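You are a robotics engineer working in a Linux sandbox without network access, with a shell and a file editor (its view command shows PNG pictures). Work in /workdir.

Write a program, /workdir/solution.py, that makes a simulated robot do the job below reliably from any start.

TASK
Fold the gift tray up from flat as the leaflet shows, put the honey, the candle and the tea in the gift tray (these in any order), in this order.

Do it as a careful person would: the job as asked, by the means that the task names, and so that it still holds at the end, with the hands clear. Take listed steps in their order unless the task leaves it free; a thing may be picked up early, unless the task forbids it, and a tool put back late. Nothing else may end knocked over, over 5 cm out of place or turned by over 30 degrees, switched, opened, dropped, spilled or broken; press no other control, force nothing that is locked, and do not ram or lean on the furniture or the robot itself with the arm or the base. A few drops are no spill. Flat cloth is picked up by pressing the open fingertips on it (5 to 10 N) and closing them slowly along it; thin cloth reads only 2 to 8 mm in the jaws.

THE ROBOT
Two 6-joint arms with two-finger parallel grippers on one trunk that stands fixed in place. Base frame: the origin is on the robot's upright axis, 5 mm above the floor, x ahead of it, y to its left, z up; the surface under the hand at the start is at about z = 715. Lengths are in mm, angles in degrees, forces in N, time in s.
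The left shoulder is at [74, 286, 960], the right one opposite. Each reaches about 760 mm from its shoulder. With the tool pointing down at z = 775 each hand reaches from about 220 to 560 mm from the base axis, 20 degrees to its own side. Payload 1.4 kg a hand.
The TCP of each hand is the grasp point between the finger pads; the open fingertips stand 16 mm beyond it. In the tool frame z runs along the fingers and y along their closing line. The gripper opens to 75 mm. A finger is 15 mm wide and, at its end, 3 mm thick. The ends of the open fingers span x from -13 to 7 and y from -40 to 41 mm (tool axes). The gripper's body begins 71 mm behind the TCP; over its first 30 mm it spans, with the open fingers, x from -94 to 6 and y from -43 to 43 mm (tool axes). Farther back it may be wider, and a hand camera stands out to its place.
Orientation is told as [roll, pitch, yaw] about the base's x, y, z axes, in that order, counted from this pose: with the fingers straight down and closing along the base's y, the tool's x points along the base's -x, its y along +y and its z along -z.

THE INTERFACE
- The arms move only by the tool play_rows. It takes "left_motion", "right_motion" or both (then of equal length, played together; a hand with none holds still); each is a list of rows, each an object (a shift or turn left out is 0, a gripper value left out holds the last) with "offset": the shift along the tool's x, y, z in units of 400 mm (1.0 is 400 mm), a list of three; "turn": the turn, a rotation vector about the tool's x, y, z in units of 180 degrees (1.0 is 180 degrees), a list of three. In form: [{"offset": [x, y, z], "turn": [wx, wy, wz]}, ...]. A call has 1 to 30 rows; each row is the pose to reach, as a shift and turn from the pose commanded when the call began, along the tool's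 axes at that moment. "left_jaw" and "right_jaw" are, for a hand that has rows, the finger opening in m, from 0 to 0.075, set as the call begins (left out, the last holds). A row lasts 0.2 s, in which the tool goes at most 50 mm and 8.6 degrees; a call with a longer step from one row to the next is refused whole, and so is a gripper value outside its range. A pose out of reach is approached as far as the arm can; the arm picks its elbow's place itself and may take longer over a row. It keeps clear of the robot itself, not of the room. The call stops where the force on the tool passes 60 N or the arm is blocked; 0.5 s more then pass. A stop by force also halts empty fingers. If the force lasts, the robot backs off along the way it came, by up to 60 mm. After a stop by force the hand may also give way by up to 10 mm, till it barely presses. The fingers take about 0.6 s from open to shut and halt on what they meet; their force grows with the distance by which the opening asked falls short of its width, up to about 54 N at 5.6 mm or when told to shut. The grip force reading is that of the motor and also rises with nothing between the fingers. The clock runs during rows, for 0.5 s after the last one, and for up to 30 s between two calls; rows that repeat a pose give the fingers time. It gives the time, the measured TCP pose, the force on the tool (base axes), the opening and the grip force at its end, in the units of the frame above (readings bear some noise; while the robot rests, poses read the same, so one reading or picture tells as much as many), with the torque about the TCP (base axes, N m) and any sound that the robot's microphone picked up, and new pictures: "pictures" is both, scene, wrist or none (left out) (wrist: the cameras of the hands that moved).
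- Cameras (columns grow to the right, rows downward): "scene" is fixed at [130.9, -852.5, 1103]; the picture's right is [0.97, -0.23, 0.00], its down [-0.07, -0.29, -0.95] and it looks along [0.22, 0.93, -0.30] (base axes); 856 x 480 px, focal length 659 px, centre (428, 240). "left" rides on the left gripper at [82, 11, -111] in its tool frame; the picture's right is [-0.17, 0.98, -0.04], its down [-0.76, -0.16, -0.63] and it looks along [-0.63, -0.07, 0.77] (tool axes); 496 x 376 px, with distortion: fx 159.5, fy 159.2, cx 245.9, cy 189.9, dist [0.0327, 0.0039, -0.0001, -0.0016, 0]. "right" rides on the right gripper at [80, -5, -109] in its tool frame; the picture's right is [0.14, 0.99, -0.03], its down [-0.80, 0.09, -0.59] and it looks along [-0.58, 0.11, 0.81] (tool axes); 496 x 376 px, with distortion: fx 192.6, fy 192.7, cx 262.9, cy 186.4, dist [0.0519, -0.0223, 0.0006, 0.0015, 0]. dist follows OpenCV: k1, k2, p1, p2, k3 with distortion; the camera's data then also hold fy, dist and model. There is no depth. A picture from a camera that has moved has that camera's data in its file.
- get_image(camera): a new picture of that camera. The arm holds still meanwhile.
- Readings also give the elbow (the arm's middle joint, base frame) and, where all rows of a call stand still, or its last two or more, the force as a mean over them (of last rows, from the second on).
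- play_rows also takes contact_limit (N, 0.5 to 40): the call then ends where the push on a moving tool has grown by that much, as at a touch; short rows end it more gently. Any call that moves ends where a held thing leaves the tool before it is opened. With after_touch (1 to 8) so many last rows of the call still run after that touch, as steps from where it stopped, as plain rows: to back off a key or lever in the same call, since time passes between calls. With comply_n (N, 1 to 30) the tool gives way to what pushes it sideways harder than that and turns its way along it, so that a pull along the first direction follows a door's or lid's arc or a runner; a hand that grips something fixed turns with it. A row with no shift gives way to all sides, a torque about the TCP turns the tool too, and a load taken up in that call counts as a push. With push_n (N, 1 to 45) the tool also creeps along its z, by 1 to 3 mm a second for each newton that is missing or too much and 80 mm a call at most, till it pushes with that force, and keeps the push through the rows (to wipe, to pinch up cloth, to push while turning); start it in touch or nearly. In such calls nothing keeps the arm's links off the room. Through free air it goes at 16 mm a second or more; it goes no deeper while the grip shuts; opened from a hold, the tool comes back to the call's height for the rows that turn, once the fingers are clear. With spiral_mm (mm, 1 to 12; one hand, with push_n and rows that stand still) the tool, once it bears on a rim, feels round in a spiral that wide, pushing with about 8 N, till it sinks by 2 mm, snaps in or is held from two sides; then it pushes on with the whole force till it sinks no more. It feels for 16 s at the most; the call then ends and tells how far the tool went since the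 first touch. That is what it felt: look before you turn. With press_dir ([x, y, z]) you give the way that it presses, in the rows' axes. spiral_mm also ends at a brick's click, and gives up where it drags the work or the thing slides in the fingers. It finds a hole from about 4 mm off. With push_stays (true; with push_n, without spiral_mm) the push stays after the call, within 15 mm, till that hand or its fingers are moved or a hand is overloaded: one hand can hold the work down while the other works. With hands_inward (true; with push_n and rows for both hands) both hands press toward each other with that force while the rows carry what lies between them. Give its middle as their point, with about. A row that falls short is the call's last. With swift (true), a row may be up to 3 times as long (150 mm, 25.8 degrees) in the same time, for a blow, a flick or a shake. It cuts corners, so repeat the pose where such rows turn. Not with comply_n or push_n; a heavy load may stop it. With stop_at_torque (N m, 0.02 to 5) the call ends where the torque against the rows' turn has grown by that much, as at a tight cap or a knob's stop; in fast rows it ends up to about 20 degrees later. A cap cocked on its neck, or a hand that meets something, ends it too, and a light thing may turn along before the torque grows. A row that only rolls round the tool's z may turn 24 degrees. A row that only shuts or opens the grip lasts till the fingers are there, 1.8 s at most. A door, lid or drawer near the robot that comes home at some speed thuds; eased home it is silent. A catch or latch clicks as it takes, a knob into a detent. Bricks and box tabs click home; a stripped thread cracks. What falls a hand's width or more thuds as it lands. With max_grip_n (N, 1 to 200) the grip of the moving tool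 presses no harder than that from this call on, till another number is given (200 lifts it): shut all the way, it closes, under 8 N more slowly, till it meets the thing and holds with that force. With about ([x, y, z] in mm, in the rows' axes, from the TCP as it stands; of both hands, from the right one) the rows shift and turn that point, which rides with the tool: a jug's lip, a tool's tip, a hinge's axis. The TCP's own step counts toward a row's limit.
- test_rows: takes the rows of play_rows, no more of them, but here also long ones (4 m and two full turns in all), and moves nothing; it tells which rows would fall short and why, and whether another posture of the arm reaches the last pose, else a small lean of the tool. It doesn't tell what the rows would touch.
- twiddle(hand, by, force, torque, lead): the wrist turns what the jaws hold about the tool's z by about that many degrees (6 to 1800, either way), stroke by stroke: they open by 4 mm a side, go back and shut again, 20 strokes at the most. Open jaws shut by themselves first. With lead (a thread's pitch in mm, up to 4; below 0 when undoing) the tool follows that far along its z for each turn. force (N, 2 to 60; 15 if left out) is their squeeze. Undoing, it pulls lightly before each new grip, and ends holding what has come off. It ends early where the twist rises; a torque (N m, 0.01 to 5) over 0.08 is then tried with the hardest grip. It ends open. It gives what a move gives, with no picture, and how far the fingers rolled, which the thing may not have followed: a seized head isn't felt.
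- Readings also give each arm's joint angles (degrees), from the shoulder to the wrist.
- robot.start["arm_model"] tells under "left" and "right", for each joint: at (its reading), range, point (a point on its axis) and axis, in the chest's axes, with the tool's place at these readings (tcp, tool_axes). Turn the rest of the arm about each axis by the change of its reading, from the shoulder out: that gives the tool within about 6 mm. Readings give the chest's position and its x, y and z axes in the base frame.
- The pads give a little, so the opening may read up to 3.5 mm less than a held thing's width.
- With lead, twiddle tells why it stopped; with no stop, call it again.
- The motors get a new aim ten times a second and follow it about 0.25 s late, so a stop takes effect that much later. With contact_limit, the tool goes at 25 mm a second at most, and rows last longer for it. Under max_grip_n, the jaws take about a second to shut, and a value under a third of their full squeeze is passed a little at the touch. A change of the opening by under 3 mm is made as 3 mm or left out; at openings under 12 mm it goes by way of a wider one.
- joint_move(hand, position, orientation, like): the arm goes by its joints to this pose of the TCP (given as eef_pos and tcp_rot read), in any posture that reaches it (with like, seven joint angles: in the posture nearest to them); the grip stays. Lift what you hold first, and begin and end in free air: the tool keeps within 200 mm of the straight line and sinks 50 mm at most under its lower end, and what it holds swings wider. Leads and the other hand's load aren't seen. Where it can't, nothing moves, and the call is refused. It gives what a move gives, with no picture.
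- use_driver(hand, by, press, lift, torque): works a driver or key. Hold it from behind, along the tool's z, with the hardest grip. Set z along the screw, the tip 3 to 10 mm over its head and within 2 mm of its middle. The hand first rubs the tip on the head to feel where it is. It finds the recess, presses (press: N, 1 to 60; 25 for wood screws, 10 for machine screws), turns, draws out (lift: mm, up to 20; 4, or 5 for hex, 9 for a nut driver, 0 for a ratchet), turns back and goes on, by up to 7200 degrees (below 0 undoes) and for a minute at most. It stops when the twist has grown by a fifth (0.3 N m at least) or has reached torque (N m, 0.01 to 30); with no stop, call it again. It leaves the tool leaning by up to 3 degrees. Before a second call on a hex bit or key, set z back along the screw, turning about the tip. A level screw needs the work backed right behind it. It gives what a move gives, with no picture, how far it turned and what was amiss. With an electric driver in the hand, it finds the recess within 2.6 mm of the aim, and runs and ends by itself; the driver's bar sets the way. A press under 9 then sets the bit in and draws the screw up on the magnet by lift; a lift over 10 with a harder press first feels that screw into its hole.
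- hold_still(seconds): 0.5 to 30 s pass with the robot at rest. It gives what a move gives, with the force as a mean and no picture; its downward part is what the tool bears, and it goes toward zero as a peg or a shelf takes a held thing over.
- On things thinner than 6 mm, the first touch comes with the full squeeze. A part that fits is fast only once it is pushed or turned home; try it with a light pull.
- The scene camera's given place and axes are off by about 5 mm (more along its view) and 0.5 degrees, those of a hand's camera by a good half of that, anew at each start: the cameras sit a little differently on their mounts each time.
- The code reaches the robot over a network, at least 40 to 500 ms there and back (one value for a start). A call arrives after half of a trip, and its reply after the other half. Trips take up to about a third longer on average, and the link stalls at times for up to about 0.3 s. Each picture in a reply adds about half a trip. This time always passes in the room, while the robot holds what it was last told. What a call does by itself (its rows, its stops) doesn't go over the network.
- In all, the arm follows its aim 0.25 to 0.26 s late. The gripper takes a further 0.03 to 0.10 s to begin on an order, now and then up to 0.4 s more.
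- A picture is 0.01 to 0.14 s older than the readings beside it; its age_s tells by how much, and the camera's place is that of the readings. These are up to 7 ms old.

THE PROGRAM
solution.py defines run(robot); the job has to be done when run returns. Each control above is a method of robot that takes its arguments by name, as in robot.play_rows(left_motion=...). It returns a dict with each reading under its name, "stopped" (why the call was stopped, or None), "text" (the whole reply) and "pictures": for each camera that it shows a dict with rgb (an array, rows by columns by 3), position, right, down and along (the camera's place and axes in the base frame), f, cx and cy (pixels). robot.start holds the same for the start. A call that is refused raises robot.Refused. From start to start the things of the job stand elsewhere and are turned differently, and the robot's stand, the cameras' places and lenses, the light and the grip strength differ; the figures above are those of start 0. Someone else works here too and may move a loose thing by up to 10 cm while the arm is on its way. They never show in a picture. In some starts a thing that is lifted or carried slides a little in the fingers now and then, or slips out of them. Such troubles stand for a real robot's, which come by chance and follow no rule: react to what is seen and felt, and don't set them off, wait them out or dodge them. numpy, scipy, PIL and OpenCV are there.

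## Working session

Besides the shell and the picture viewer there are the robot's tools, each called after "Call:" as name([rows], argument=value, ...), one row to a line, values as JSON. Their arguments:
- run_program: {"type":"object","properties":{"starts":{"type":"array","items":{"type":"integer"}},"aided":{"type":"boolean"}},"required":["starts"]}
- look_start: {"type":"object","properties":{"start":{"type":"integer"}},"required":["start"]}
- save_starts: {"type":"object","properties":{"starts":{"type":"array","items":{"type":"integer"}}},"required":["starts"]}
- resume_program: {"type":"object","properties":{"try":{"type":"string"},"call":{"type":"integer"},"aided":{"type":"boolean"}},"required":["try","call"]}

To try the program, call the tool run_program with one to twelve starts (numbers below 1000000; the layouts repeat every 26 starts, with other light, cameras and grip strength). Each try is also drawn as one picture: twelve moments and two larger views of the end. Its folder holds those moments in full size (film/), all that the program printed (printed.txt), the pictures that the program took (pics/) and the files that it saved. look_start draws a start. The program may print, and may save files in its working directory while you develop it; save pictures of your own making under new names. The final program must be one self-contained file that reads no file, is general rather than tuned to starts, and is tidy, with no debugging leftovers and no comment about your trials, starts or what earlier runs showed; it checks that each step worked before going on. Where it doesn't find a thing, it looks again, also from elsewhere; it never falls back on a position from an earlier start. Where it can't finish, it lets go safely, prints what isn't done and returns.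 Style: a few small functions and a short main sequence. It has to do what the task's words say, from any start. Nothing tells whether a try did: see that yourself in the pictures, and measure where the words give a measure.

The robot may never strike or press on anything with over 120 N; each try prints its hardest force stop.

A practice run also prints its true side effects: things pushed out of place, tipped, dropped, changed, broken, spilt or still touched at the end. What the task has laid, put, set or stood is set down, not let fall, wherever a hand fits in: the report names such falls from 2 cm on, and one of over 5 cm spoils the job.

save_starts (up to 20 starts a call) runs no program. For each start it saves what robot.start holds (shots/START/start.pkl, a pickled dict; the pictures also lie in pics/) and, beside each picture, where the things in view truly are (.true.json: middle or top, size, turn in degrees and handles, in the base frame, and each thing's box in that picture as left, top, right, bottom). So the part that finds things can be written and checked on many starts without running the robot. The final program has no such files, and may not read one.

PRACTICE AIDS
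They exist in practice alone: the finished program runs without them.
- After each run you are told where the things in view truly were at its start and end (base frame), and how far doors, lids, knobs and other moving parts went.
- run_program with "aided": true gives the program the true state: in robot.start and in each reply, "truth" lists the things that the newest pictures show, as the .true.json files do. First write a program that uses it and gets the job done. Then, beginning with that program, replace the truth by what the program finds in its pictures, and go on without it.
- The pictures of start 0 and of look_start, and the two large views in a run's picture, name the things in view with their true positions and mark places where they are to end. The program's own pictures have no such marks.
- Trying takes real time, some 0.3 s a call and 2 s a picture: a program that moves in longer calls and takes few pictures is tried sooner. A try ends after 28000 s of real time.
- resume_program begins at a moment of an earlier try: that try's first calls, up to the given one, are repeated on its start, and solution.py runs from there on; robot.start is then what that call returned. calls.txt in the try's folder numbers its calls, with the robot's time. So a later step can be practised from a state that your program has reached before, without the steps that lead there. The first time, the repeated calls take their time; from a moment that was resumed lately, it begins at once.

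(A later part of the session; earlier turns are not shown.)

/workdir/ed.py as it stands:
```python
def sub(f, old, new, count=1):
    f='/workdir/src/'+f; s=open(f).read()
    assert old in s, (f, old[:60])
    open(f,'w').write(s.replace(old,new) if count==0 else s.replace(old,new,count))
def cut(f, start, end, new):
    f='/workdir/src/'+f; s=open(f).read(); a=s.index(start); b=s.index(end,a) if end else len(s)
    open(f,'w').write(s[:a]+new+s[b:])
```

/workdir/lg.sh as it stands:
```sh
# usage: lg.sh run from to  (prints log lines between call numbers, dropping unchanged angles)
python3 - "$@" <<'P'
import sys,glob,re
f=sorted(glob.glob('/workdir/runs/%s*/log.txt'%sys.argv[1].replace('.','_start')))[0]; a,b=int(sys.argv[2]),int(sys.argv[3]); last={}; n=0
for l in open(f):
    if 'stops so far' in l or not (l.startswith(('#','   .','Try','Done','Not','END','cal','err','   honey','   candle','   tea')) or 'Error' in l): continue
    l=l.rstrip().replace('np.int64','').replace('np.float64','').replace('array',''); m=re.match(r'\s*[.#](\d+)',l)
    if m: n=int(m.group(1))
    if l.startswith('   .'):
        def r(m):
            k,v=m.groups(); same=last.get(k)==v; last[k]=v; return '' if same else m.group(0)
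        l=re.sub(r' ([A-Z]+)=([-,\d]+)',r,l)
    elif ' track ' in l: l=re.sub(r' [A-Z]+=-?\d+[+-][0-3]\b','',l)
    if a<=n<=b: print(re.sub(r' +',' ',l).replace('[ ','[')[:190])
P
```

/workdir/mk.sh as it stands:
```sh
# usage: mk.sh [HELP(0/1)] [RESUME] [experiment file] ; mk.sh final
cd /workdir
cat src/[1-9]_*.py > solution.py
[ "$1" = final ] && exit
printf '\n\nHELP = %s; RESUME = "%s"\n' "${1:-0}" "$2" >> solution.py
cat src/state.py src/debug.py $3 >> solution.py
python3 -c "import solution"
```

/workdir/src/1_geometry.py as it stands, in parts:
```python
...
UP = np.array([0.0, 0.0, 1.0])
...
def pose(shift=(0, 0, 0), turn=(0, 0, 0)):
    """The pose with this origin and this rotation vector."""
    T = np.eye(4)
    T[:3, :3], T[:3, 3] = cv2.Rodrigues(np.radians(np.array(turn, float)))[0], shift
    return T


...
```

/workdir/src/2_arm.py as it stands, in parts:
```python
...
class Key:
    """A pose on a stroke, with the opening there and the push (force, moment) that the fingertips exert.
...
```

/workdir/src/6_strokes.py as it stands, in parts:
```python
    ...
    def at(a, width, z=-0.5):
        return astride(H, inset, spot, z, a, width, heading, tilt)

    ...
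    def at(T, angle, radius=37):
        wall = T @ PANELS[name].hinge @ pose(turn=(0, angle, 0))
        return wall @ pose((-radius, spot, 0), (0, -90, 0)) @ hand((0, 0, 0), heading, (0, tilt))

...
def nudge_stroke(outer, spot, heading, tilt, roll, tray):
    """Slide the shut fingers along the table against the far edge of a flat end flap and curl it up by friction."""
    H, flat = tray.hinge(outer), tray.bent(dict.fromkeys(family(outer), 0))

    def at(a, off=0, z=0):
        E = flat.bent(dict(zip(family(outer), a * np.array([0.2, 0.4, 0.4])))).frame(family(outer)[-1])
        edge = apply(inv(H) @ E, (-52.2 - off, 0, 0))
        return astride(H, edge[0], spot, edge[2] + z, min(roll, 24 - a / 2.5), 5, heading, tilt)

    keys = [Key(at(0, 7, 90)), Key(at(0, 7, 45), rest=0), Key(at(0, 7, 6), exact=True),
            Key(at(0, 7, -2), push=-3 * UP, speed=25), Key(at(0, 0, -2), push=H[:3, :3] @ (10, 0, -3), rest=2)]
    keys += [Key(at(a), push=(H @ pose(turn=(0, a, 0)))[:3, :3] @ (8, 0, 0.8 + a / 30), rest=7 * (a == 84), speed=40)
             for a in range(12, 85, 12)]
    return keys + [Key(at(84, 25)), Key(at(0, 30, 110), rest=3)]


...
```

```bash
cd /workdir && cat src/2_arm.py
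```

```text
# ---------------------------------------------------------------- the arms

JOINTS = [0, 1, 3, 4, 5, 6]
STIFFNESS = np.radians([80e3, 80e3, 80e3, 10e3, 10e3, 10e3])  # of the motors, N mm a degree
FLEX = np.array([0.12, 0.11, 0.09, 0.1, 0.37, 0.45]) / 1000  # beyond the motors, degrees a N mm
MOST_GIVE = 170
TIP = pose((1, 0, 16))
# Balls that fill a finger (x, z, radius) and the palm, wrist and camera (x, y, z, radius), from the fingertips.
FINGER = np.array([(4, -2, 2), (3, -14, 2.5), (3, -28, 3.3), (0, -42, 6), (-3, -56, 9), (-6, -70, 12), (-5, -2, 2),
                   (-15, -14, 2.5), (-26, -28, 3.3), (-36, -42, 5), (-50, -56, 6), (-70, -68, 7), (-88, -74, 7)])
PALM = np.array([(x, y, -92, 12) for x in (-85, -58, -32, -5) for y in (-31, 0, 31)]
                + [(-45, 0, z, 31) for z in (-130, -158, -186)] + [(50, 0, -118, 10), (95, 0, -132, 22)])


def forward(side, q):
    """The TCP's pose, the joints' axes and a point on each of them."""
    links = [((60, 300 * side, 960), (0, 0, -side)), ((20.1, 0, 0), (0, 1, 0)), ((0, 0, 264), (0, 1, 0)),
             ((-60, 0, 245), (0, 1, 0)), ((0, 0, 74.4), (-side, 0, 0)), ((0, 0, 0), (0, 0, -side))]
    T, axes, points = np.eye(4), [], []
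    for (offset, axis), angle in zip(links, q - np.array([0, 0, 0, 0, 90, 0])):
        T = T @ pose(offset, np.multiply(axis, angle))
        axes.append(T[:3, :3] @ axis)
        points.append(T[:3, 3])
    return T @ pose((44, 0, 166)), np.array(axes), np.array(points)


def inverse(side, T):
    """The joint angles for a pose of the TCP; out of reach, the elbow comes out straight."""
    wrist = apply(T, (-44, 0, -166)) - (60, 300 * side, 960)
    R = pose(turn=(0, 0, -bearing(wrist))) @ T
    pitch = bearing((R[2, 2], R[0, 2])) % 360
    r, z = norm(wrist[:2]) - 20.1 - 74.4 * sin(pitch), wrist[2] - 74.4 * cos(pitch)
    upper, fore = 264, np.hypot(60, 245)
    bend = np.degrees(np.arccos(np.clip((r * r + z * z - upper ** 2 - fore ** 2) / (2 * upper * fore), -1, 1)))
    shoulder = bearing((z, r)) - bearing((upper + fore * cos(bend), fore * sin(bend)))
    elbow = bend + bearing((245, 60))
    return np.array([-side * bearing(wrist), shoulder, elbow, pitch - shoulder - elbow,
                     90 + side * bearing((norm(R[1, :2]), R[1, 2])), -side * bearing((R[1, 1], R[1, 0]))])


def fingers(width):
    x, z, r = FINGER.T
    return np.vstack([np.c_[x, side * (width / 2 + r), z, r] for side in (1, -1)])


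class Key:
    """A pose on a stroke, with the opening there and the push (force, moment) that the fingertips exert.

    jaw is the opening asked for, if less than width. With rest=0 the move flows on into the next key.
    load is the item in the jaws, placed from the fingertips.
    """

    def __init__(self, T, width=0, push=(0, 0, 0), jaw=None, grip=200, rest=1, speed=60, exact=False, load=None):
        self.T, self.width, self.push, self.load = T, width, np.r_[push, 0.0, 0.0, 0.0][:6], load
        self.jaw, self.grip = width if jaw is None else jaw, grip
        self.rest, self.speed, self.exact = rest, speed, exact


class Arm:
    """One soft arm: takes true fingertip poses and allows for its joints' errors, sag and friction."""

    def __init__(self, robot, name, pair):
        self.robot, self.name, self.pair = robot, name, pair
        self.side = 1 if name == "left" else -1
        self.foot = pose((60, 300 * self.side, 920))
        self.limits = np.array(robot.start["arm_model"][name]["range"])[JOINTS]
        self.limits[2, 0] = 25
        self.error = np.zeros(18)  # of the joints' zeros, the foot's pose and the camera's pose
        self.clicks, self.adrift = 0, True
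        self.note(robot.start)
        self.take_up()
        self.mount = inv(self.reading @ TIP) @ camera_pose(robot.start["pictures"][name])

    def note(self, reply):
        turn = Rotation.from_euler("xyz", reply[self.name + "_tcp_rot"], degrees=True).as_rotvec()
        self.reading = pose(reply[self.name + "_eef_pos"], np.degrees(turn)) @ hand((0, 0, 0), 0)
        self.q = inverse(self.side, self.reading)
        self.width, self.squeeze = reply[self.name + "_gripper_width"], reply[self.name + "_gripper_force"]
        self.reply = reply

    def take_up(self):
        """Take the pose that is read for the one commanded."""
        self.sent, self.goal, self.motor = self.reading, self.q, self.q
        self.sense, self.trim, self.push = np.zeros(6), np.zeros(6), np.zeros(6)

    def anchor(self):
        """Command the pose that is read, so that later rows start from a known pose."""
        reply = self.robot.joint_move(hand=self.name, position=self.reply[self.name + "_eef_pos"],
                                      orientation=self.reply[self.name + "_tcp_rot"],
                                      like=self.reply[self.name + "_joint angles"])
        self.take_up()
        self.note(reply)
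        self.adrift = False

    def let_go(self, height):
        """Stop pushing, open unless shut and rise straight up to this height, from wherever a stop has left the hand."""
        width = max(self.width + 16, 64) * (self.width > 1)
        for rise in (0, 1):
            self.anchor()
            with suppress(Setback):
                T = self.target()
                self.follow([Key(raised(T, rise * max(0, height - T[2, 3])), width)])
        self.anchor()

    def torque(self, q, push, point=TIP):
        """The joints' torques for a push, cut down where the arm would give so far that it counts as blocked."""
        T, axes, points = forward(self.side, q)
        levers = np.cross(axes, (T @ point)[:3, 3] - points)
        torque = levers @ push[:3] + axes @ push[3:]
        return torque * MOST_GIVE / max(MOST_GIVE, norm(np.radians(torque / STIFFNESS) @ levers))

    def sag(self, q):
        return FLEX * self.torque(q, np.array([0, 0, -15, 0, 0, 0]), pose((-35, 0, -130)))

    def stance(self, error):
        return self.foot @ twist(error[6:12]) @ inv(self.foot)

    def tip(self, q, error=None):
        """Where the fingertips truly are when the joints read q."""
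        error = self.error if error is None else error
        return self.stance(error) @ forward(self.side, q + error[:6] + self.sag(q))[0] @ TIP

    def eye(self, q, error):
        return self.tip(q, error) @ self.mount @ twist(error[12:])

    def posture(self, T):
        """The true joint angles with the fingertips at T."""
        return inverse(self.side, inv(self.stance(self.error)) @ T @ inv(TIP))

    def joints(self, T):
        q = self.posture(T) - self.error[:6]
        return q - self.sag(q)

    def strained(self, key):
        """Where the fingertips would go if nothing bore the key's push."""
        q = self.joints(key.T)
        return self.tip(q + self.torque(q, key.push) * (FLEX + 1 / STIFFNESS))

    def margin(self, T):
        q = self.posture(T) - self.error[:6]
        return min((q - self.limits[:, 0]).min(), (self.limits[:, 1] - q).min())

    def target(self):
        return self.tip(self.goal)

    def here(self):
        return self.tip(self.q - FLEX * self.torque(self.q, self.push))

    def bears_on(self, T):
        return self.push.any() and steps(self.target(), T, 15, 8) == 1

    def balls(self, T, width, load=None):
        """Balls that fill the fingers, palm, wrist, camera, wrist motor and forearm, in that order, and the load."""
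        _, axes, points = forward(self.side, self.posture(T))
        body = np.vstack([fingers(width), PALM])
        body[:, :3] = apply(T, body[:, :3])
        motor = [(*(points[4] + self.side * axes[4] * s), r) for s, r in ((40, 31), (72, 36))]
        forearm = [(*p, 38) for p in np.linspace(points[3], points[2], 6)]
        return np.vstack([body, motor, forearm] + [(*p, 0) for p in (apply(T, load.corners()) if load else [])])

    def command(self, q, push):
        """The TCP pose to ask for, so that the joints come to rest at q under this push."""
        torque = self.torque(q, push)
        motor = q + FLEX * torque
        self.sense = np.clip(self.sense + (motor - self.motor) / 0.1, -1, 1)
        self.goal, self.push, self.motor = q, push, motor
        points = forward(self.side, q)[2]
        friction = np.array([0.4, norm((points[4] - points[1])[:2]) / 300, 0.8, 0.7, 0.62, 0.62])
        aim = motor + self.sense * friction + self.trim + torque / STIFFNESS
        return forward(self.side, np.clip(aim, *(self.limits + (1, -1)).T))[0]

    def play(self, track, key=None):
        """Go through a list of (joint angles, push), one row or more for each, with the jaws set as for key."""
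        poses = [self.sent]
        for q, push in track:
            A, B = poses[-1], self.command(q, push)
            n = steps(A, B, 48, 8.3)
            poses += [blend(A, B, (i + 1) / n) for i in range(n)]
        for i in range(1, len(poses), 30):
            shifts = inv(self.sent) @ np.array(poses[i:i + 30])
            call = {self.name + "_motion": [{"offset": (T[:3, 3] / 400).tolist(), "turn": (rotvec(T) / 180).tolist()}
                                            for T in shifts]}
            if key:
                call.update({self.name + "_jaw": float(np.clip(key.jaw, 0, 75)) / 1000, "max_grip_n": key.grip})
            self.note(self.robot.play_rows(**call))
            self.sent = poses[i:i + 30][-1]
            self.clicks += self.reply["text"].count("click")
            if self.reply["stopped"] or "out of reach" in self.reply["text"]:
                return self.halted(track, key)

    def halted(self, track, key):
        """A stop has halted both arms on this track; go on only if it was card that slid off a pad."""
        for arm in self.pair:
            arm.note(self.reply)
            arm.take_up()
            arm.adrift = True
        if "held thing" not in self.reply["text"] or not key or key.load:
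            raise Setback(self.reply["stopped"] or "the %s arm fell short of a pose" % self.name)
        self.play(track[1 + np.argmin([norm(q - self.q) for q, _ in track]):], key)

    def follow(self, keys):
        """Move through the keys in straight lines."""
        track, T, push = [], self.target(), self.push
        for key in keys:
            presses = key.push[2] < -20 <= push[2] or key.jaw < key.width and not key.load
            if presses and (self.here() - self.target())[2, 3] > 14:
                self.adrift = True
                raise Setback("the %s hand is held up above the place where it is to press" % self.name)
            n = steps(T, key.T, key.speed / 5, min(key.speed / 12, 7))
            for i in range(1, n + key.rest + 1):
                share = min(1, i / min(3, n + key.rest))
                track.append((self.joints(blend(T, key.T, min(1, i / n))), push + share * (key.push - push)))
            T, push = key.T, key.push
            if key.rest:
                self.play(track, key)
                track = []
            if key.exact:
                self.settle()

    def close_on(self, key):
        """Close step by step till the fingers halt, and give that setting: in one go they overshoot and crush a carton."""
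        for jaw in np.arange(self.width - 4, 20, -3.2):
            self.play([(self.goal, self.push)] * 2, Key(key.T, jaw, grip=key.grip))
            if self.width > jaw + 4:
                return jaw
        raise Setback("there is nothing between the fingers")

    def settle(self):
        """Work off what friction has left between the goal and the reading."""
        for _ in range(3):
            if distance(self.here(), self.target()) > 1.2:
                miss = self.motor - self.q
                short = miss * self.sense > 0
                self.trim = np.clip(self.trim + np.where(short, miss, 0), -1, 1)
                self.sense = np.where(~short & (np.abs(miss) > 0.1), 0.8 * np.sign(miss), self.sense)
                self.play([(self.goal, self.push)] * 2)
```

```bash
cd /workdir && cat exp.py; sh lg.sh 090 0 9999 | tail -42 | cut -c1-130
```

```text
def experiment(b):
    outer = 'left outer'
    hold, (_, arm, stroke) = plan_nudge(b, outer, b.tray)
    b.park(arm); make(b, hold[1], hold[2])
    for N, roll, lift, top in TRIALS:
        b.travel(arm, stroke(b.tray)[0]); track(b, arm); tray = b.tray
        _, spot, heading, tilt, _ = stroke.args
        H, flat = tray.hinge(outer), tray.bent(dict.fromkeys(family(outer), 0))
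        def at(a, off=0, z=0):
            E = flat.bent(dict(zip(family(outer), a * np.array([0.2, 0.4, 0.4])))).frame(family(outer)[-1])
            edge = apply(inv(H) @ E, (-52.2 - off, 0, 0))
            return astride(H, edge[0], spot, edge[2] + z, min(roll, 24 - a / 2.5), 5, heading, tilt)
        arm.follow([Key(at(0, 7, 45), rest=0), Key(at(0, 7, 6), exact=True), Key(at(0, 7, -2), push=-3 * UP, speed=25), Key(at(0, 0, -2), push=H[:3, :3] @ (N + 2, 0, -3), rest=2)])
        out = []
        for a in range(0, 85, 4):
            arm.follow([Key(at(a), push=(H @ pose(turn=(0, a * lift, 0)))[:3, :3] @ (N, 0, (0.8 + a / 30) * lift), rest=1, speed=40)])
            t = true_tray(b.robot.truth); e = apply(inv(t.hinge(outer)) @ t.frame(family(outer)[-1]), (-52.2, 0, 0)); p = (inv(H) @ arm.here())[:3, 3]
            out.append('%d/%d(%d,%d,%d)' % (round(p[2]), round(e[2]), *[round(t.angles[n]) for n in family(outer)]))
            if t.angles[family(outer)[1]] > top or p[0] > e[0] + 12: break
        print('#%d TRIAL' % b.robot.n, N, roll, lift, *out)
        arm.follow([Key(at(a, 25)), Key(at(0, 30, 110), rest=3)])
TRIALS = [(8, 8, 1, 13), (8, 0, 1, 13), (8, -8, 1, 13), (14, 8, 0.3, 13), (14, 0, 0.3, 13), (14, -8, 0.3, 13), (8, 8, 1, 60)]
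 .439 l [-1 216 6] err [-1 -2 0] F [0 14 -2] w 0.0 g 40.1 (357,144,5) LT=4 LI=4
 .440 l [-2 215 11] err [-2 -2 1] F [0 15 -1] w 0.0 g 40.9 (357,144,5) LT=7 LI=7
 .441 l [-2 213 17] err [-2 -3 2] F [-1 13 1] w 0.0 g 41.0 (357,144,5) LT=10 LI=10
 .442 l [-2 211 22] err [-2 -4 3] F [0 12 1] w 0.0 g 40.4 (357,144,5) LT=13 LI=13
 .443 l [-2 207 30] err [-2 -8 5] F [0 12 3] w 0.0 g 40.9 (357,144,5) LT=15 LI=21
#443 TRIAL 14 -8 0.3 -3/0(0,0,0) 5/9(0,4,4) 10/14(0,7,7) 15/19(0,10,10) 21/25(0,13,13) 28/33(0,15,21)
 .444 l [1 239 35] err [1 1 2] F [1 0 -2] w 0.0 g 41.2 (357,144,5) LI=5
 .445 l [0 247 110] err [0 -1 -1] F [0 -1 -1] w 0.0 g 41.3 (357,144,5)
 .446 l [-1 223 89] err [-1 -2 -3] F [2 0 -1] w 0.0 g 41.5 (357,144,5)
#447 track (357,144,5) d[1.5 -1.4 -0.4] 1.3 tilt0 LI=5-5
 .448 l [-3 224 6] err [-3 -1 -2] F [0 1 2] w 0.0 g 42.1 (357,144,5)
 .449 l [-2 226 7] err [-2 1 -1] F [0 0 -1] w 0.0 g 41.2 (357,144,5)
 .450 l [1 224 8] err [1 -1 1] F [-2 1 -1] w 0.0 g 41.2 (357,144,5)
 .451 l [0 225 7] err [0 0 0] F [2 1 0] w 0.0 g 41.8 (357,144,5)
 .452 l [-3 224 -3] err [-3 -1 -3] F [-1 1 6] w 0.0 g 41.2 (357,144,5)
 .453 l [-3 218 -3] err [-3 0 -2] F [-1 12 3] w 0.0 g 41.4 (357,144,5)
 .454 l [-3 218 2] err [-3 0 0] F [0 7 -1] w 0.0 g 41.4 (357,144,5) LT=2 LI=7
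 .455 l [-3 217 8] err [-3 -1 1] F [-1 7 -1] w 0.0 g 40.9 (357,144,5) LT=5 LI=11
 .456 l [-3 215 11] err [-3 -2 0] F [-1 7 0] w 0.0 g 41.3 (357,144,5) LT=7 LI=13
 .457 l [-3 214 15] err [-3 -2 -1] F [1 7 -2] w 0.0 g 41.3 (357,144,5) LT=8 LI=14
 .458 l [-3 213 20] err [-3 -3 0] F [-2 6 -1] w 0.0 g 41.3 (357,144,5) LO=1 LT=10 LI=16
 .459 l [-3 211 24] err [-2 -4 -1] F [0 7 -1] w 0.0 g 41.1 (357,144,5) LO=2 LT=11 LI=17
 .460 l [-2 209 29] err [-2 -4 0] F [-1 6 0] w 0.0 g 41.3 (357,144,5) LO=3 LT=13 LI=19
 .461 l [-3 206 32] err [-2 -5 -1] F [0 7 -1] w 0.0 g 41.3 (357,144,5) LO=4 LT=15 LI=21
 .462 l [-2 204 36] err [-2 -6 -2] F [0 7 1] w 0.0 g 41.6 (357,144,5) LT=16 LI=24
 .463 l [-3 199 40] err [-2 -8 -2] F [0 6 0] w 0.0 g 41.1 (357,144,5) LT=17 LI=30
 .464 l [-2 191 42] err [-2 -13 -3] F [0 4 0] w 0.0 g 40.9 (357,144,5) LO=1 LI=44 RFE=82
 .465 l [-3 183 45] err [-3 -19 -5] F [-1 3 0] w 0.0 g 41.2 (357,144,5) LI=56
 .466 l [-3 178 49] err [-3 -21 -3] F [1 2 -1] w 0.0 g 41.0 (357,144,5) LO=3 LI=58
 .467 l [-3 175 51] err [-3 -21 -5] F [0 2 -1] w 0.0 g 41.4 (357,144,5) LO=4 LI=60
 .468 l [-3 172 53] err [-3 -20 -6] F [-1 2 -2] w 0.0 g 41.2 (357,144,5) LO=6 LI=61
 .469 l [-3 170 55] err [-3 -19 -7] F [0 1 -2] w 0.0 g 41.3 (357,144,5) LO=7
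 .470 l [-3 168 57] err [-3 -18 -8] F [0 1 -1] w 0.0 g 41.6 (357,144,5) LO=9 LI=62
 .471 l [-3 166 59] err [-3 -16 -8] F [2 2 -2] w 0.0 g 41.3 (357,144,5) LO=11
 .472 l [-3 164 60] err [-3 -14 -9] F [2 2 -2] w 0.0 g 40.9 (357,144,5) LO=12
 .473 l [-3 163 61] err [-3 -12 -9] F [-1 1 -2] w 0.0 g 41.4 (357,144,5) LO=13
 .474 l [-3 162 61] err [-3 -9 -11] F [0 1 -2] w 0.0 g 41.2 (357,144,5) LO=14
 .475 l [-3 160 63] err [-3 -6 -11] F [0 1 -3] w 0.0 g 41.8 (357,144,5) FW=90 LO=15
#475 TRIAL 8 8 1 1/10(0,3,8) 6/16(0,6,11) 10/20(0,8,13) 14/23(1,9,14) 18/28(2,11,16) 23/32(3,12,18) 27/37(4,14,19) 31/40(4,16,21) 
 .476 l [3 170 99] err [3 1 0] F [1 -1 -2] w 0.0 g 41.3 (357,144,5) LT=4 LI=34
 .477 l [1 249 112] err [1 1 0] F [-1 0 -2] w 0.0 g 41.0 (357,144,5)
END calls 477 time 835.3 cpu 3
```

```bash
cd /workdir && python3 - <<'E'
from ed import *
sub('6_strokes.py','''    keys += [Key(at(a), push=(H @ pose(turn=(0, a, 0)))[:3, :3] @ (8, 0, 0.8 + a / 30), rest=7 * (a == 84), speed=40)
             for a in range(12, 85, 12)]
''','''    keys += [Key(at(a), push=push(a), rest=7 * (a == 84), speed=25 if a < 30 else 40) for a in range(12, 85, 12)]
''')
sub('6_strokes.py','''    keys = [Key(at(0, 7, 90)), Key(at(0, 7, 45), rest=0), Key(at(0, 7, 6), exact=True),
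            Key(at(0, 7, -2), push=-3 * UP, speed=25), Key(at(0, 0, -2), push=H[:3, :3] @ (10, 0, -3), rest=2)]
''','''    def push(a):
        """Hard and flat at first, so that the edge does not slip off the finger."""
        return (H @ pose(turn=(0, a * min(1, a / 36), 0)))[:3, :3] @ (max(8, 14 - a / 6), 0, 0.8 + a / 30)

    keys = [Key(at(0, 7, 90)), Key(at(0, 7, 45), rest=0), Key(at(0, 7, 6), exact=True),
            Key(at(0, 7, -2), push=-3 * UP, speed=25), Key(at(0, 0, -2), push=H[:3, :3] @ (13, 0, -3), rest=2)]
''')
E
sh mk.sh 0
```

```text
(no output)
```

Call:
run_program(starts=[16,17,18,19,20,21], aided=true)

```text
start 16: the program ran to its end; ended at 1210 s after 588 calls; force stops 0; side effects: none; picture: runs/091_start16/film.png
truly, at the start (base frame, mm): gift tray middle [337.0, -103.0, 728.0], turned -85.0 degrees; honey middle [380.0, 262.0, 756.0], turned 107.0 degrees; gift tray inside top [341.0, -102.0, 730.0], turned -85.0 degrees; candle middle [380.0, -372.0, 762.0], turned -67.0 degrees; tea middle [417.0, -445.0, 762.0], turned -172.0 degrees; gift tray left front ear middle [234.0, 18.0, 728.0], turned to 0.0 degrees (shut 90.0, open 0.0); gift tray left outer wall middle [325.0, 27.0, 728.0], turned to 0.0 degrees (shut 90.0, open 0.0); gift tray left wall top middle [322.0, 56.0, 728.0], turned to 0.0 degrees (shut 90.0, open 0.0); gift tray left inner wall middle [320.0, 86.0, 728.0], turned to 0.0 degrees (shut 90.0, open 0.0); gift tray front wall middle [244.0, -111.0, 728.0], turned to 0.0 degrees (shut 90.0, open 0.0); gift tray left back ear middle [417.0, 35.0, 728.0], turned to 0.0 degrees (shut 90.0, open 0.0); gift tray right inner wall middle [354.0, -291.0, 728.0], turned to 0.0 degrees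 (shut 90.0, open 0.0); gift tray right wall top middle [352.0, -262.0, 728.0], turned to 0.0 degrees (shut 90.0, open 0.0); gift tray back wall middle [430.0, -94.0, 728.0], turned to 0.0 degrees (shut 90.0, open 0.0); gift tray right front ear middle [258.0, -240.0, 728.0], turned to 0.0 degrees (shut 90.0, open 0.0); gift tray right outer wall middle [349.0, -232.0, 728.0], turned to 0.0 degrees (shut 90.0, open 0.0)
truly, at the end (base frame, mm): gift tray middle [366.0, -41.0, 728.0], turned -88.0 degrees; honey middle [338.0, 15.0, 759.0], turned 53.0 degrees; gift tray inside top [370.0, -41.0, 730.0], turned -88.0 degrees; candle middle [339.0, -99.0, 765.0], turned -89.0 degrees; tea middle [388.0, -43.0, 765.0], turned 137.0 degrees; gift tray right wall top middle [369.0, -141.0, 781.0], turned to 92.1 degrees (shut 90.0, open 0.0); gift tray right front ear middle [332.0, -142.0, 754.0], turned to 89.6 degrees (shut 90.0, open 0.0); gift tray right outer wall middle [369.0, -144.0, 755.0], turned to 89.5 degrees (shut 90.0, open 0.0); gift tray right inner wall middle [369.0, -137.0, 755.0], turned to 87.1 degrees (shut 90.0, open 0.0); gift tray left wall top middle [363.0, 59.0, 781.0], turned to 92.1 degrees (shut 90.0, open 0.0); gift tray left outer wall middle [363.0, 63.0, 755.0], turned to 89.5 degrees (shut 90.0, open 0.0); gift tray left inner wall middle [364.0, 56.0, 755.0], turned to 87.1 degrees (shut 90.0, open 0.0); gift tray front wall middle [300.0, -43.0, 755.0], turned to 89.4 degrees (shut 90.0, open 0.0); gift tray back wall middle [433.0, -39.0, 755.0], turned to 89.4 degrees (shut 90.0, open 0.0)
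truly, parts that move: gift tray left front ear turns from 90 (shut) to 0 (open) degrees: 0 at the start, -53.9 to 149.6 on the way, 89.6 at the end; gift tray left outer wall turns from 90 (shut) to 0 (open) degrees: 0 at the start, 0 to 90.5 on the way, 89.5 at the end; gift tray left wall top turns from 90 (shut) to 0 (open) degrees: 0 at the start, 0 to 99.7 on the way, 92.1 at the end; gift tray left inner wall turns from 90 (shut) to 0 (open) degrees: 0 at the start, -0.1 to 118.9 on the way, 87.1 at the end; gift tray front wall turns from 90 (shut) to 0 (open) degrees: 0 at the start, 0 to 153.4 on the way, 89.4 at the end; gift tray left back ear turns from 90 (shut) to 0 (open) degrees: 0 at the start, -41.9 to 148.5 on the way, 89.6 at the end; gift tray right inner wall turns from 90 (shut) to 0 (open) degrees: 0 at the start, -0.2 to 119.4 on the way, 87.1 at the end; gift tray right wall top turns from 90 (shut) to 0 (open) degrees: 0 at the start, 0 to 99.9 on the way, 92.1 at the end
Done: the tray is folded and the honey, the candle and the tea stand in it.
END calls 588 time 1209.4 cpu 93

start 17: the program ran to its end; ended at 1419 s after 775 calls; force stops 0; side effects: none; picture: runs/091_start17/film.png
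truly, at the start (base frame, mm): gift tray middle [377.0, 188.0, 724.0], turned -54.0 degrees; honey middle [223.0, 453.0, 752.0], turned 21.0 degrees; gift tray inside top [380.0, 190.0, 726.0], turned -54.0 degrees; candle middle [595.0, -94.0, 757.0], turned -149.0 degrees; tea middle [495.0, -114.0, 762.0], turned 68.0 degrees; gift tray left outer wall middle [300.0, 292.0, 724.0], turned to 0.0 degrees (shut 90.0, open 0.0); gift tray left wall top middle [282.0, 317.0, 724.0], turned to 0.0 degrees (shut 90.0, open 0.0); gift tray left inner wall middle [265.0, 340.0, 724.0], turned to 0.0 degrees (shut 90.0, open 0.0); gift tray left back ear middle [374.0, 346.0, 724.0], turned to 0.0 degrees (shut 90.0, open 0.0); gift tray left front ear middle [226.0, 238.0, 724.0], turned to 0.0 degrees (shut 90.0, open 0.0); gift tray back wall middle [452.0, 243.0, 724.0], turned to 0.0 degrees (shut 90.0, open 0.0); gift tray front wall middle [302.0, 133.0, 724.0], turned to 0.0 degrees (shut 90.0, open 0.0); leaflet middle [609.0, 229.0, 843.0], turned -63.0 degrees; gift tray right outer wall middle [454.0, 83.0, 724.0], turned to 0.0 degrees (shut 90.0, open 0.0); gift tray right back ear middle [527.0, 137.0, 724.0], turned to 0.0 degrees (shut 90.0, open 0.0); gift tray right front ear middle [379.0, 29.0, 724.0], turned to 0.0 degrees (shut 90.0, open 0.0)
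truly, at the end (base frame, mm): gift tray middle [378.0, 163.0, 724.0], turned -92.0 degrees; honey middle [350.0, 219.0, 755.0], turned -10.0 degrees; gift tray inside top [382.0, 163.0, 726.0], turned -92.0 degrees; candle middle [403.0, 163.0, 760.0], turned -96.0 degrees; tea middle [351.0, 105.0, 765.0], turned -16.0 degrees; gift tray left wall top middle [380.0, 264.0, 778.0], turned to 86.2 degrees (shut 90.0, open 0.0); gift tray left outer wall middle [380.0, 267.0, 751.0], turned to 89.5 degrees (shut 90.0, open 0.0); gift tray left inner wall middle [380.0, 260.0, 752.0], turned to 93.0 degrees (shut 90.0, open 0.0); gift tray front wall middle [311.0, 165.0, 751.0], turned to 90.4 degrees (shut 90.0, open 0.0); gift tray back wall middle [444.0, 162.0, 751.0], turned to 89.4 degrees (shut 90.0, open 0.0); gift tray right wall top middle [375.0, 63.0, 778.0], turned to 76.5 degrees (shut 90.0, open 0.0); gift tray right inner wall middle [375.0, 67.0, 753.0], turned to 102.5 degrees (shut 90.0, open 0.0); gift tray right outer wall middle [375.0, 60.0, 751.0], turned to 89.6 degrees (shut 90.0, open 0.0); leaflet middle [609.0, 229.0, 843.0], turned -63.0 degrees
truly, parts that move: gift tray left outer wall turns from 90 (shut) to 0 (open) degrees: 0 at the start, 0 to 90.5 on the way, 89.5 at the end; gift tray left wall top turns from 90 (shut) to 0 (open) degrees: 0 at the start, 0 to 99.5 on the way, 86.2 at the end; gift tray left inner wall turns from 90 (shut) to 0 (open) degrees: 0 at the start, -1.6 to 119 on the way, 93 at the end; gift tray left back ear turns from 90 (shut) to 0 (open) degrees: 0 at the start, -27.9 to 150.3 on the way, 89.6 at the end; gift tray left front ear turns from 90 (shut) to 0 (open) degrees: 0 at the start, -66.1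 to 154.1 on the way, 89.6 at the end; gift tray back wall turns from 90 (shut) to 0 (open) degrees: 0 at the start, 0 to 146.8 on the way, 89.4 at the end; gift tray front wall turns from 90 (shut) to 0 (open) degrees: 0 at the start, 0 to 157.9 on the way, 90.4 at the end; gift tray right outer wall turns from 90 (shut) to 0 (open) degrees: 0 at the start, 0 to 90.8 on the way, 89.6 at the end
Trying again to close both ends: the right hand is held up above the place where it is to press
Done: the tray is folded and the honey, the candle and the tea stand in it.
END calls 775 time 1418.9 cpu 225

start 18: the program ran to its end; ended at 1140 s after 535 calls; force stops 0; side effects: none; picture: runs/091_start18/film.png
truly, at the start (base frame, mm): gift tray middle [455.0, -126.0, 722.0], turned -123.0 degrees; honey middle [360.0, 30.0, 750.0], turned -93.0 degrees; gift tray inside top [458.0, -128.0, 724.0], turned -123.0 degrees; candle middle [347.0, -490.0, 754.0], turned 158.0 degrees; tea middle [337.0, -407.0, 760.0], turned 174.0 degrees; gift tray front wall middle [376.0, -75.0, 722.0], turned to 0.0 degrees (shut 90.0, open 0.0); gift tray left front ear middle [448.0, 33.0, 722.0], turned to 0.0 degrees (shut 90.0, open 0.0); gift tray right front ear middle [307.0, -185.0, 722.0], turned to 0.0 degrees (shut 90.0, open 0.0); gift tray left outer wall middle [525.0, -16.0, 722.0], turned to 0.0 degrees (shut 90.0, open 0.0); gift tray left wall top middle [541.0, 9.0, 722.0], turned to 0.0 degrees (shut 90.0, open 0.0); gift tray right outer wall middle [384.0, -235.0, 722.0], turned to 0.0 degrees (shut 90.0, open 0.0); gift tray left inner wall middle [557.0, 33.0, 722.0], turned to 0.0 degrees (shut 90.0, open 0.0); gift tray right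 wall top middle [368.0, -260.0, 722.0], turned to 0.0 degrees (shut 90.0, open 0.0); gift tray right inner wall middle [352.0, -285.0, 722.0], turned to 0.0 degrees (shut 90.0, open 0.0); gift tray back wall middle [533.0, -176.0, 722.0], turned to 0.0 degrees (shut 90.0, open 0.0); gift tray left back ear middle [602.0, -67.0, 722.0], turned to 0.0 degrees (shut 90.0, open 0.0)
truly, at the end (base frame, mm): gift tray middle [400.0, -46.0, 722.0], turned -98.0 degrees; honey middle [320.0, 45.0, 750.0], turned -72.0 degrees; gift tray inside top [404.0, -47.0, 724.0], turned -98.0 degrees; candle middle [347.0, -490.0, 754.0], turned 158.0 degrees; tea middle [337.0, -407.0, 760.0], turned 174.0 degrees; gift tray left wall top middle [415.0, 53.0, 775.0], turned to 86.8 degrees (shut 90.0, open 0.0); gift tray front wall middle [334.0, -36.0, 749.0], turned to 89.7 degrees (shut 90.0, open 0.0); gift tray left inner wall middle [414.0, 49.0, 750.0], turned to 92.4 degrees (shut 90.0, open 0.0); gift tray left outer wall middle [415.0, 56.0, 749.0], turned to 89.5 degrees (shut 90.0, open 0.0); gift tray right wall top middle [385.0, -145.0, 775.0], turned to 92.2 degrees (shut 90.0, open 0.0); gift tray back wall middle [466.0, -56.0, 749.0], turned to 89.4 degrees (shut 90.0, open 0.0); gift tray right inner wall middle [386.0, -141.0, 749.0], turned to 87.0 degrees (shut 90.0, open 0.0); gift tray right outer wall middle [385.0, -148.0, 749.0], turned to 89.5 degrees (shut 90.0, open 0.0); leaflet middle [727.0, -193.0, 840.0], turned -103.0 degrees
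truly, parts that move: gift tray front wall turns from 90 (shut) to 0 (open) degrees: 0 at the start, 0 to 157 on the way, 89.7 at the end; gift tray left front ear turns from 90 (shut) to 0 (open) degrees: 0 at the start, -65.9 to 151.8 on the way, 89.6 at the end; gift tray right front ear turns from 90 (shut) to 0 (open) degrees: 0 at the start, -65.9 to 153 on the way, 89.6 at the end; gift tray left outer wall turns from 90 (shut) to 0 (open) degrees: 0 at the start, 0 to 90.5 on the way, 89.5 at the end; gift tray left wall top turns from 90 (shut) to 0 (open) degrees: 0 at the start, 0 to 99.7 on the way, 86.8 at the end; gift tray right outer wall turns from 90 (shut) to 0 (open) degrees: 0 at the start, 0 to 90.5 on the way, 89.5 at the end; gift tray left inner wall turns from 90 (shut) to 0 (open) degrees: 0 at the start, 0 to 120.5 on the way, 92.4 at the end; gift tray right wall top turns from 90 (shut) to 0 (open) degrees: 0 at the start, 0 to 100.1 on the way, 92.2 at the end
Trying again to put all three items in the tray: the honey has moved
IndexError: list index out of range
END calls 535 time 1139.6 cpu 91

start 19: the program ran to its end; ended at 610 s after 153 calls; force stops 0; side effects: none; picture: runs/091_start19/film.png
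truly, at the start (base frame, mm): gift tray middle [295.0, 69.0, 715.0], turned -55.0 degrees; honey middle [145.0, 478.0, 742.0], turned 63.0 degrees; gift tray inside top [298.0, 71.0, 717.0], turned -55.0 degrees; candle middle [441.0, -131.0, 747.0], turned -107.0 degrees; tea middle [390.0, -208.0, 754.0], turned -89.0 degrees; leaflet middle [506.0, 347.0, 834.0], turned -48.0 degrees; gift tray left back ear middle [294.0, 227.0, 715.0], turned to 0.0 degrees (shut 90.0, open 0.0); gift tray right front ear middle [295.0, -90.0, 715.0], turned to 0.0 degrees (shut 90.0, open 0.0); gift tray front wall middle [219.0, 15.0, 715.0], turned to 0.0 degrees (shut 90.0, open 0.0); gift tray right outer wall middle [370.0, -37.0, 715.0], turned to 0.0 degrees (shut 90.0, open 0.0); gift tray right wall top middle [387.0, -62.0, 715.0], turned to 0.0 degrees (shut 90.0, open 0.0); gift tray right inner wall middle [404.0, -85.0, 715.0], turned to 0.0 degrees (shut 90.0, open 0.0); gift tray left wall top middle [202.0, 199.0, 715.0], turned to 0.0 degrees (shut 90.0, open 0.0); gift tray left outer wall middle [219.0, 175.0, 715.0], turned to 0.0 degrees (shut 90.0, open 0.0); gift tray left inner wall middle [185.0, 223.0, 715.0], turned to 0.0 degrees (shut 90.0, open 0.0); gift tray back wall middle [371.0, 123.0, 715.0], turned to 0.0 degrees (shut 90.0, open 0.0)
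truly, at the end (base frame, mm): gift tray middle [295.0, 69.0, 715.0], turned -55.0 degrees; honey middle [145.0, 478.0, 742.0], turned 63.0 degrees; gift tray inside top [298.0, 71.0, 717.0], turned -55.0 degrees; candle middle [441.0, -131.0, 747.0], turned -107.0 degrees; tea middle [390.0, -208.0, 754.0], turned -89.0 degrees; gift tray left back ear middle [294.0, 227.0, 715.0], turned to 0.0 degrees (shut 90.0, open 0.0); leaflet middle [506.0, 347.0, 834.0], turned -48.0 degrees; gift tray left inner wall middle [185.0, 223.0, 715.0], turned to 0.0 degrees (shut 90.0, open 0.0); gift tray left wall top middle [202.0, 199.0, 715.0], turned to 0.0 degrees (shut 90.0, open 0.0); gift tray left outer wall middle [219.0, 175.0, 715.0], turned to 0.0 degrees (shut 90.0, open 0.0); gift tray back wall middle [371.0, 123.0, 715.0], turned to 0.0 degrees (shut 90.0, open 0.0); gift tray right front ear middle [295.0, -90.0, 715.0], turned to 0.0 degrees (shut 90.0, open 0.0); gift tray left front ear middle [145.0, 121.0, 715.0], turned to 0.0 degrees (shut 90.0, open 0.0); gift tray right inner wall middle [404.0, -85.0, 715.0], turned to 0.0 degrees (shut 90.0, open 0.0); gift tray right wall top middle [387.0, -62.0, 715.0], turned to 0.0 degrees (shut 90.0, open 0.0); gift tray right outer wall middle [370.0, -37.0, 715.0], turned to 0.0 degrees (shut 90.0, open 0.0)
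truly, parts that move: gift tray left back ear turns from 90 (shut) to 0 (open) degrees: 0 at the start, 0 to 0 on the way, 0 at the end; gift tray right front ear turns from 90 (shut) to 0 (open) degrees: 0 at the start, 0 to 0 on the way, 0 at the end; gift tray front wall turns from 90 (shut) to 0 (open) degrees: 0 at the start, 0 to 0 on the way, 0 at the end; gift tray right outer wall turns from 90 (shut) to 0 (open) degrees: 0 at the start, 0 to 0 on the way, 0 at the end; gift tray right wall top turns from 90 (shut) to 0 (open) degrees: 0 at the start, 0 to 0 on the way, 0 at the end; gift tray right inner wall turns from 90 (shut) to 0 (open) degrees: 0 at the start, 0 to 0 on the way, 0 at the end; gift tray left wall top turns from 90 (shut) to 0 (open) degrees: 0 at the start, 0 to 0 on the way, 0 at the end; gift tray left outer wall turns from 90 (shut) to 0 (open) degrees: 0 at the start, 0 to 0 on the way, 0 at the end
Trying again to find the tray and the three items: an item is not in sight
Trying again to find the tray and the three items: an item is not in sight
Trying again to find the tray and the three items: an item is not in sight
Not done: could not find the tray and the three items; the steps after it are left undone.
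END calls 153 time 609.7 cpu 434

start 20: the program ran to its end; ended at 1141 s after 581 calls; force stops 0; side effects: none; picture: runs/091_start20/film.png
truly, at the start (base frame, mm): gift tray middle [374.0, -103.0, 719.0], turned -99.0 degrees; honey middle [617.0, 187.0, 746.0], turned -144.0 degrees; gift tray inside top [378.0, -104.0, 721.0], turned -99.0 degrees; candle middle [409.0, -374.0, 754.0], turned 73.0 degrees; tea middle [491.0, -378.0, 758.0], turned 142.0 degrees; gift tray left front ear middle [304.0, 39.0, 719.0], turned to 0.0 degrees (shut 90.0, open 0.0); gift tray front wall middle [282.0, -88.0, 719.0], turned to 0.0 degrees (shut 90.0, open 0.0); gift tray left outer wall middle [395.0, 25.0, 719.0], turned to 0.0 degrees (shut 90.0, open 0.0); gift tray left wall top middle [400.0, 55.0, 719.0], turned to 0.0 degrees (shut 90.0, open 0.0); gift tray left inner wall middle [404.0, 84.0, 719.0], turned to 0.0 degrees (shut 90.0, open 0.0); gift tray right outer wall middle [353.0, -231.0, 719.0], turned to 0.0 degrees (shut 90.0, open 0.0); gift tray right wall top middle [349.0, -261.0, 719.0], turned to 0.0 degrees (shut 90.0, open 0.0); gift tray right front ear middle [263.0, -216.0, 719.0], turned to 0.0 degrees (shut 90.0, open 0.0); gift tray right inner wall middle [344.0, -290.0, 719.0], turned to 0.0 degrees (shut 90.0, open 0.0); gift tray left back ear middle [486.0, 10.0, 719.0], turned to 0.0 degrees (shut 90.0, open 0.0); gift tray right back ear middle [444.0, -246.0, 719.0], turned to 0.0 degrees (shut 90.0, open 0.0)
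truly, at the end (base frame, mm): gift tray middle [374.0, -26.0, 719.0], turned -88.0 degrees; honey middle [344.0, -83.0, 749.0], turned 113.0 degrees; gift tray inside top [378.0, -26.0, 721.0], turned -88.0 degrees; candle middle [343.0, 23.0, 757.0], turned 20.0 degrees; tea middle [394.0, -26.0, 760.0], turned 122.0 degrees; gift tray right wall top middle [378.0, -126.0, 773.0], turned to 81.4 degrees (shut 90.0, open 0.0); gift tray right front ear middle [341.0, -128.0, 745.0], turned to 89.6 degrees (shut 90.0, open 0.0); gift tray right outer wall middle [378.0, -129.0, 746.0], turned to 89.5 degrees (shut 90.0, open 0.0); gift tray right inner wall middle [378.0, -122.0, 747.0], turned to 97.7 degrees (shut 90.0, open 0.0); gift tray right back ear middle [415.0, -125.0, 745.0], turned to 89.6 degrees (shut 90.0, open 0.0); gift tray left wall top middle [370.0, 74.0, 773.0], turned to 80.3 degrees (shut 90.0, open 0.0); gift tray left front ear middle [333.0, 73.0, 745.0], turned to 89.6 degrees (shut 90.0, open 0.0); gift tray left outer wall middle [370.0, 77.0, 746.0], turned to 89.5 degrees (shut 90.0, open 0.0); gift tray left inner wall middle [370.0, 70.0, 747.0], turned to 98.8 degrees (shut 90.0, open 0.0); gift tray front wall middle [307.0, -29.0, 746.0], turned to 89.1 degrees (shut 90.0, open 0.0); gift tray back wall middle [441.0, -23.0, 746.0], turned to 89.0 degrees (shut 90.0, open 0.0)
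truly, parts that move: gift tray left front ear turns from 90 (shut) to 0 (open) degrees: 0 at the start, -69.7 to 153.5 on the way, 89.6 at the end; gift tray front wall turns from 90 (shut) to 0 (open) degrees: 0 at the start, 0 to 158.2 on the way, 89.1 at the end; gift tray left outer wall turns from 90 (shut) to 0 (open) degrees: 0 at the start, 0 to 90.6 on the way, 89.5 at the end; gift tray left wall top turns from 90 (shut) to 0 (open) degrees: 0 at the start, 0 to 99.2 on the way, 80.3 at the end; gift tray left inner wall turns from 90 (shut) to 0 (open) degrees: 0 at the start, -0.2 to 111 on the way, 98.8 at the end; gift tray right outer wall turns from 90 (shut) to 0 (open) degrees: 0 at the start, 0 to 90.5 on the way, 89.5 at the end; gift tray right wall top turns from 90 (shut) to 0 (open) degrees: 0 at the start, 0 to 99.8 on the way, 81.4 at the end; gift tray right front ear turns from 90 (shut) to 0 (open) degrees: 0 at the start, -69.7 to 152.1 on the way, 89.6 at the end
Done: the tray is folded and the honey, the candle and the tea stand in it.
END calls 581 time 1141.0 cpu 102

start 21: the program ran to its end; ended at 1014 s after 577 calls; force stops 0; side effects: none; picture: runs/091_start21/film.png
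truly, at the start (base frame, mm): gift tray middle [351.0, -26.0, 726.0], turned -39.0 degrees; honey middle [417.0, 338.0, 755.0], turned 107.0 degrees; gift tray inside top [353.0, -23.0, 727.0], turned -39.0 degrees; candle middle [385.0, -353.0, 757.0], turned 103.0 degrees; tea middle [630.0, -248.0, 760.0], turned -32.0 degrees; gift tray left back ear middle [309.0, 127.0, 726.0], turned to 0.0 degrees (shut 90.0, open 0.0); gift tray right front ear middle [393.0, -179.0, 726.0], turned to 0.0 degrees (shut 90.0, open 0.0); gift tray left outer wall middle [250.0, 57.0, 726.0], turned to 0.0 degrees (shut 90.0, open 0.0); gift tray left wall top middle [227.0, 75.0, 726.0], turned to 0.0 degrees (shut 90.0, open 0.0); gift tray back wall middle [410.0, 47.0, 726.0], turned to 0.0 degrees (shut 90.0, open 0.0); gift tray left inner wall middle [204.0, 94.0, 726.0], turned to 0.0 degrees (shut 90.0, open 0.0); gift tray right wall top middle [475.0, -127.0, 726.0], turned to 0.0 degrees (shut 90.0, open 0.0); gift tray right outer wall middle [452.0, -108.0, 726.0], turned to 0.0 degrees (shut 90.0, open 0.0); gift tray right inner wall middle [497.0, -145.0, 726.0], turned to 0.0 degrees (shut 90.0, open 0.0); gift tray front wall middle [292.0, -98.0, 726.0], turned to 0.0 degrees (shut 90.0, open 0.0); gift tray left front ear middle [192.0, -15.0, 726.0], turned to 0.0 degrees (shut 90.0, open 0.0)
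truly, at the end (base frame, mm): gift tray middle [393.0, 8.0, 726.0], turned -84.0 degrees; honey middle [359.0, 61.0, 758.0], turned 12.0 degrees; gift tray inside top [397.0, 8.0, 727.0], turned -84.0 degrees; candle middle [335.0, -428.0, 757.0], turned 110.0 degrees; tea middle [630.0, -248.0, 760.0], turned -32.0 degrees; gift tray left wall top middle [383.0, 107.0, 778.0], turned to 92.2 degrees (shut 90.0, open 0.0); gift tray left outer wall middle [382.0, 111.0, 752.0], turned to 89.5 degrees (shut 90.0, open 0.0); gift tray left inner wall middle [383.0, 104.0, 752.0], turned to 87.0 degrees (shut 90.0, open 0.0); gift tray right wall top middle [404.0, -92.0, 778.0], turned to 92.3 degrees (shut 90.0, open 0.0); gift tray right outer wall middle [405.0, -95.0, 752.0], turned to 89.5 degrees (shut 90.0, open 0.0); gift tray right inner wall middle [404.0, -88.0, 752.0], turned to 86.9 degrees (shut 90.0, open 0.0); gift tray front wall middle [327.0, 0.0, 752.0], turned to 89.4 degrees (shut 90.0, open 0.0); gift tray back wall middle [460.0, 15.0, 752.0], turned to 89.4 degrees (shut 90.0, open 0.0); leaflet middle [645.0, 95.0, 844.0], turned -85.0 degrees
truly, parts that move: gift tray left back ear turns from 90 (shut) to 0 (open) degrees: 0 at the start, -51.8 to 151.1 on the way, 89.6 at the end; gift tray right front ear turns from 90 (shut) to 0 (open) degrees: 0 at the start, -53.1 to 155.4 on the way, 89.6 at the end; gift tray left outer wall turns from 90 (shut) to 0 (open) degrees: 0 at the start, 0 to 90.5 on the way, 89.5 at the end; gift tray left wall top turns from 90 (shut) to 0 (open) degrees: 0 at the start, 0 to 99.5 on the way, 92.2 at the end; gift tray back wall turns from 90 (shut) to 0 (open) degrees: 0 at the start, 0 to 152.8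 on the way, 89.4 at the end; gift tray left inner wall turns from 90 (shut) to 0 (open) degrees: 0 at the start, 0 to 119.8 on the way, 87 at the end; gift tray right wall top turns from 90 (shut) to 0 (open) degrees: 0 at the start, 0 to 100 on the way, 92.3 at the end; gift tray right outer wall turns from 90 (shut) to 0 (open) degrees: 0 at the start, 0 to 90.5 on the way, 89.5 at the end
Trying again to put all three items in the tray: there is nothing between the fingers
IndexError: list index out of range
END calls 577 time 1013.6 cpu 94
```

```bash
cd /workdir && cat le.sh; grep -n "STEP\|PLAN" runs/091_start20/log.txt | cut -c1-170 | sed 's/np.int64//g' | tail -22
```

```text
sh lg.sh "$@" | grep -E "[LR][OTI]=|PLAN|TEXT|BAD|Trying|Done|END" | grep -v track | sed -E 's/ g [0-9.]+//; s/ \([-0-9,]+\)//; s/ w ([0-9]+)\.[0-9]/ w\1/; s/ err / /; s/_stroke//g; s/ [lr] \[/ [/' | cut -c1-130
201:#191 t432 PLAN 0.4 r hold_stroke [] + 0.8 l crease_stroke ['back wall', np.float64(-85.0), 90, -10, 22]
233:#222 t496 STEP left front ear
234:#222 t496 PLAN 0.7 r hold_stroke [] + 0.9 l ear_stroke ['left front ear', (75), 0, array([8.5, 8.5])]
257:#244 t543 STEP left back ear
258:#244 t543 PLAN 0.5 r hold_stroke [] + 1.0 l ear_stroke ['left back ear', (75), 0, array([8.5, 8.5])]
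268:#253 t567 STEP right front ear
269:#253 t567 PLAN 0.7 l hold_stroke [] + 1.0 r ear_stroke ['right front ear', (-75), 0, array([ 8.5, -8.5])]
293:#276 t619 STEP right back ear
294:#276 t619 PLAN 1.0 l hold_stroke [] + 1.0 r ear_stroke ['right back ear', (-75), 0, array([ -0., -12.])]
304:#285 t642 PLAN 1.0 l prop_stroke ['front wall', 0, -90, 0]
325:#305 t675 PLAN 1.0 l prop_stroke ['back wall', 0, 90, 0]
344:#323 t700 STEP left outer
345:#323 t700 PLAN 1.0 r hold_stroke [] + 1.0 l nudge_stroke ['left outer', 0, 90, 0, 8]
369:#346 t744 STEP left outer
370:#346 t744 PLAN 1.0 r hold_stroke [] + 1.0 l end_stroke ['left outer', 90, 0, 42]
422:#396 t824 STEP right outer
423:#396 t824 PLAN 1.0 l hold_stroke [] + 1.0 r nudge_stroke ['right outer', 0, -90, 0, 8]
451:#423 t878 STEP right outer
452:#423 t878 PLAN 1.0 l hold_stroke [] + 1.0 r end_stroke ['right outer', -90, 0, 42]
508:#482 t972 STEP pack
541:#514 t1029 STEP pack
576:#547 t1083 STEP pack
```

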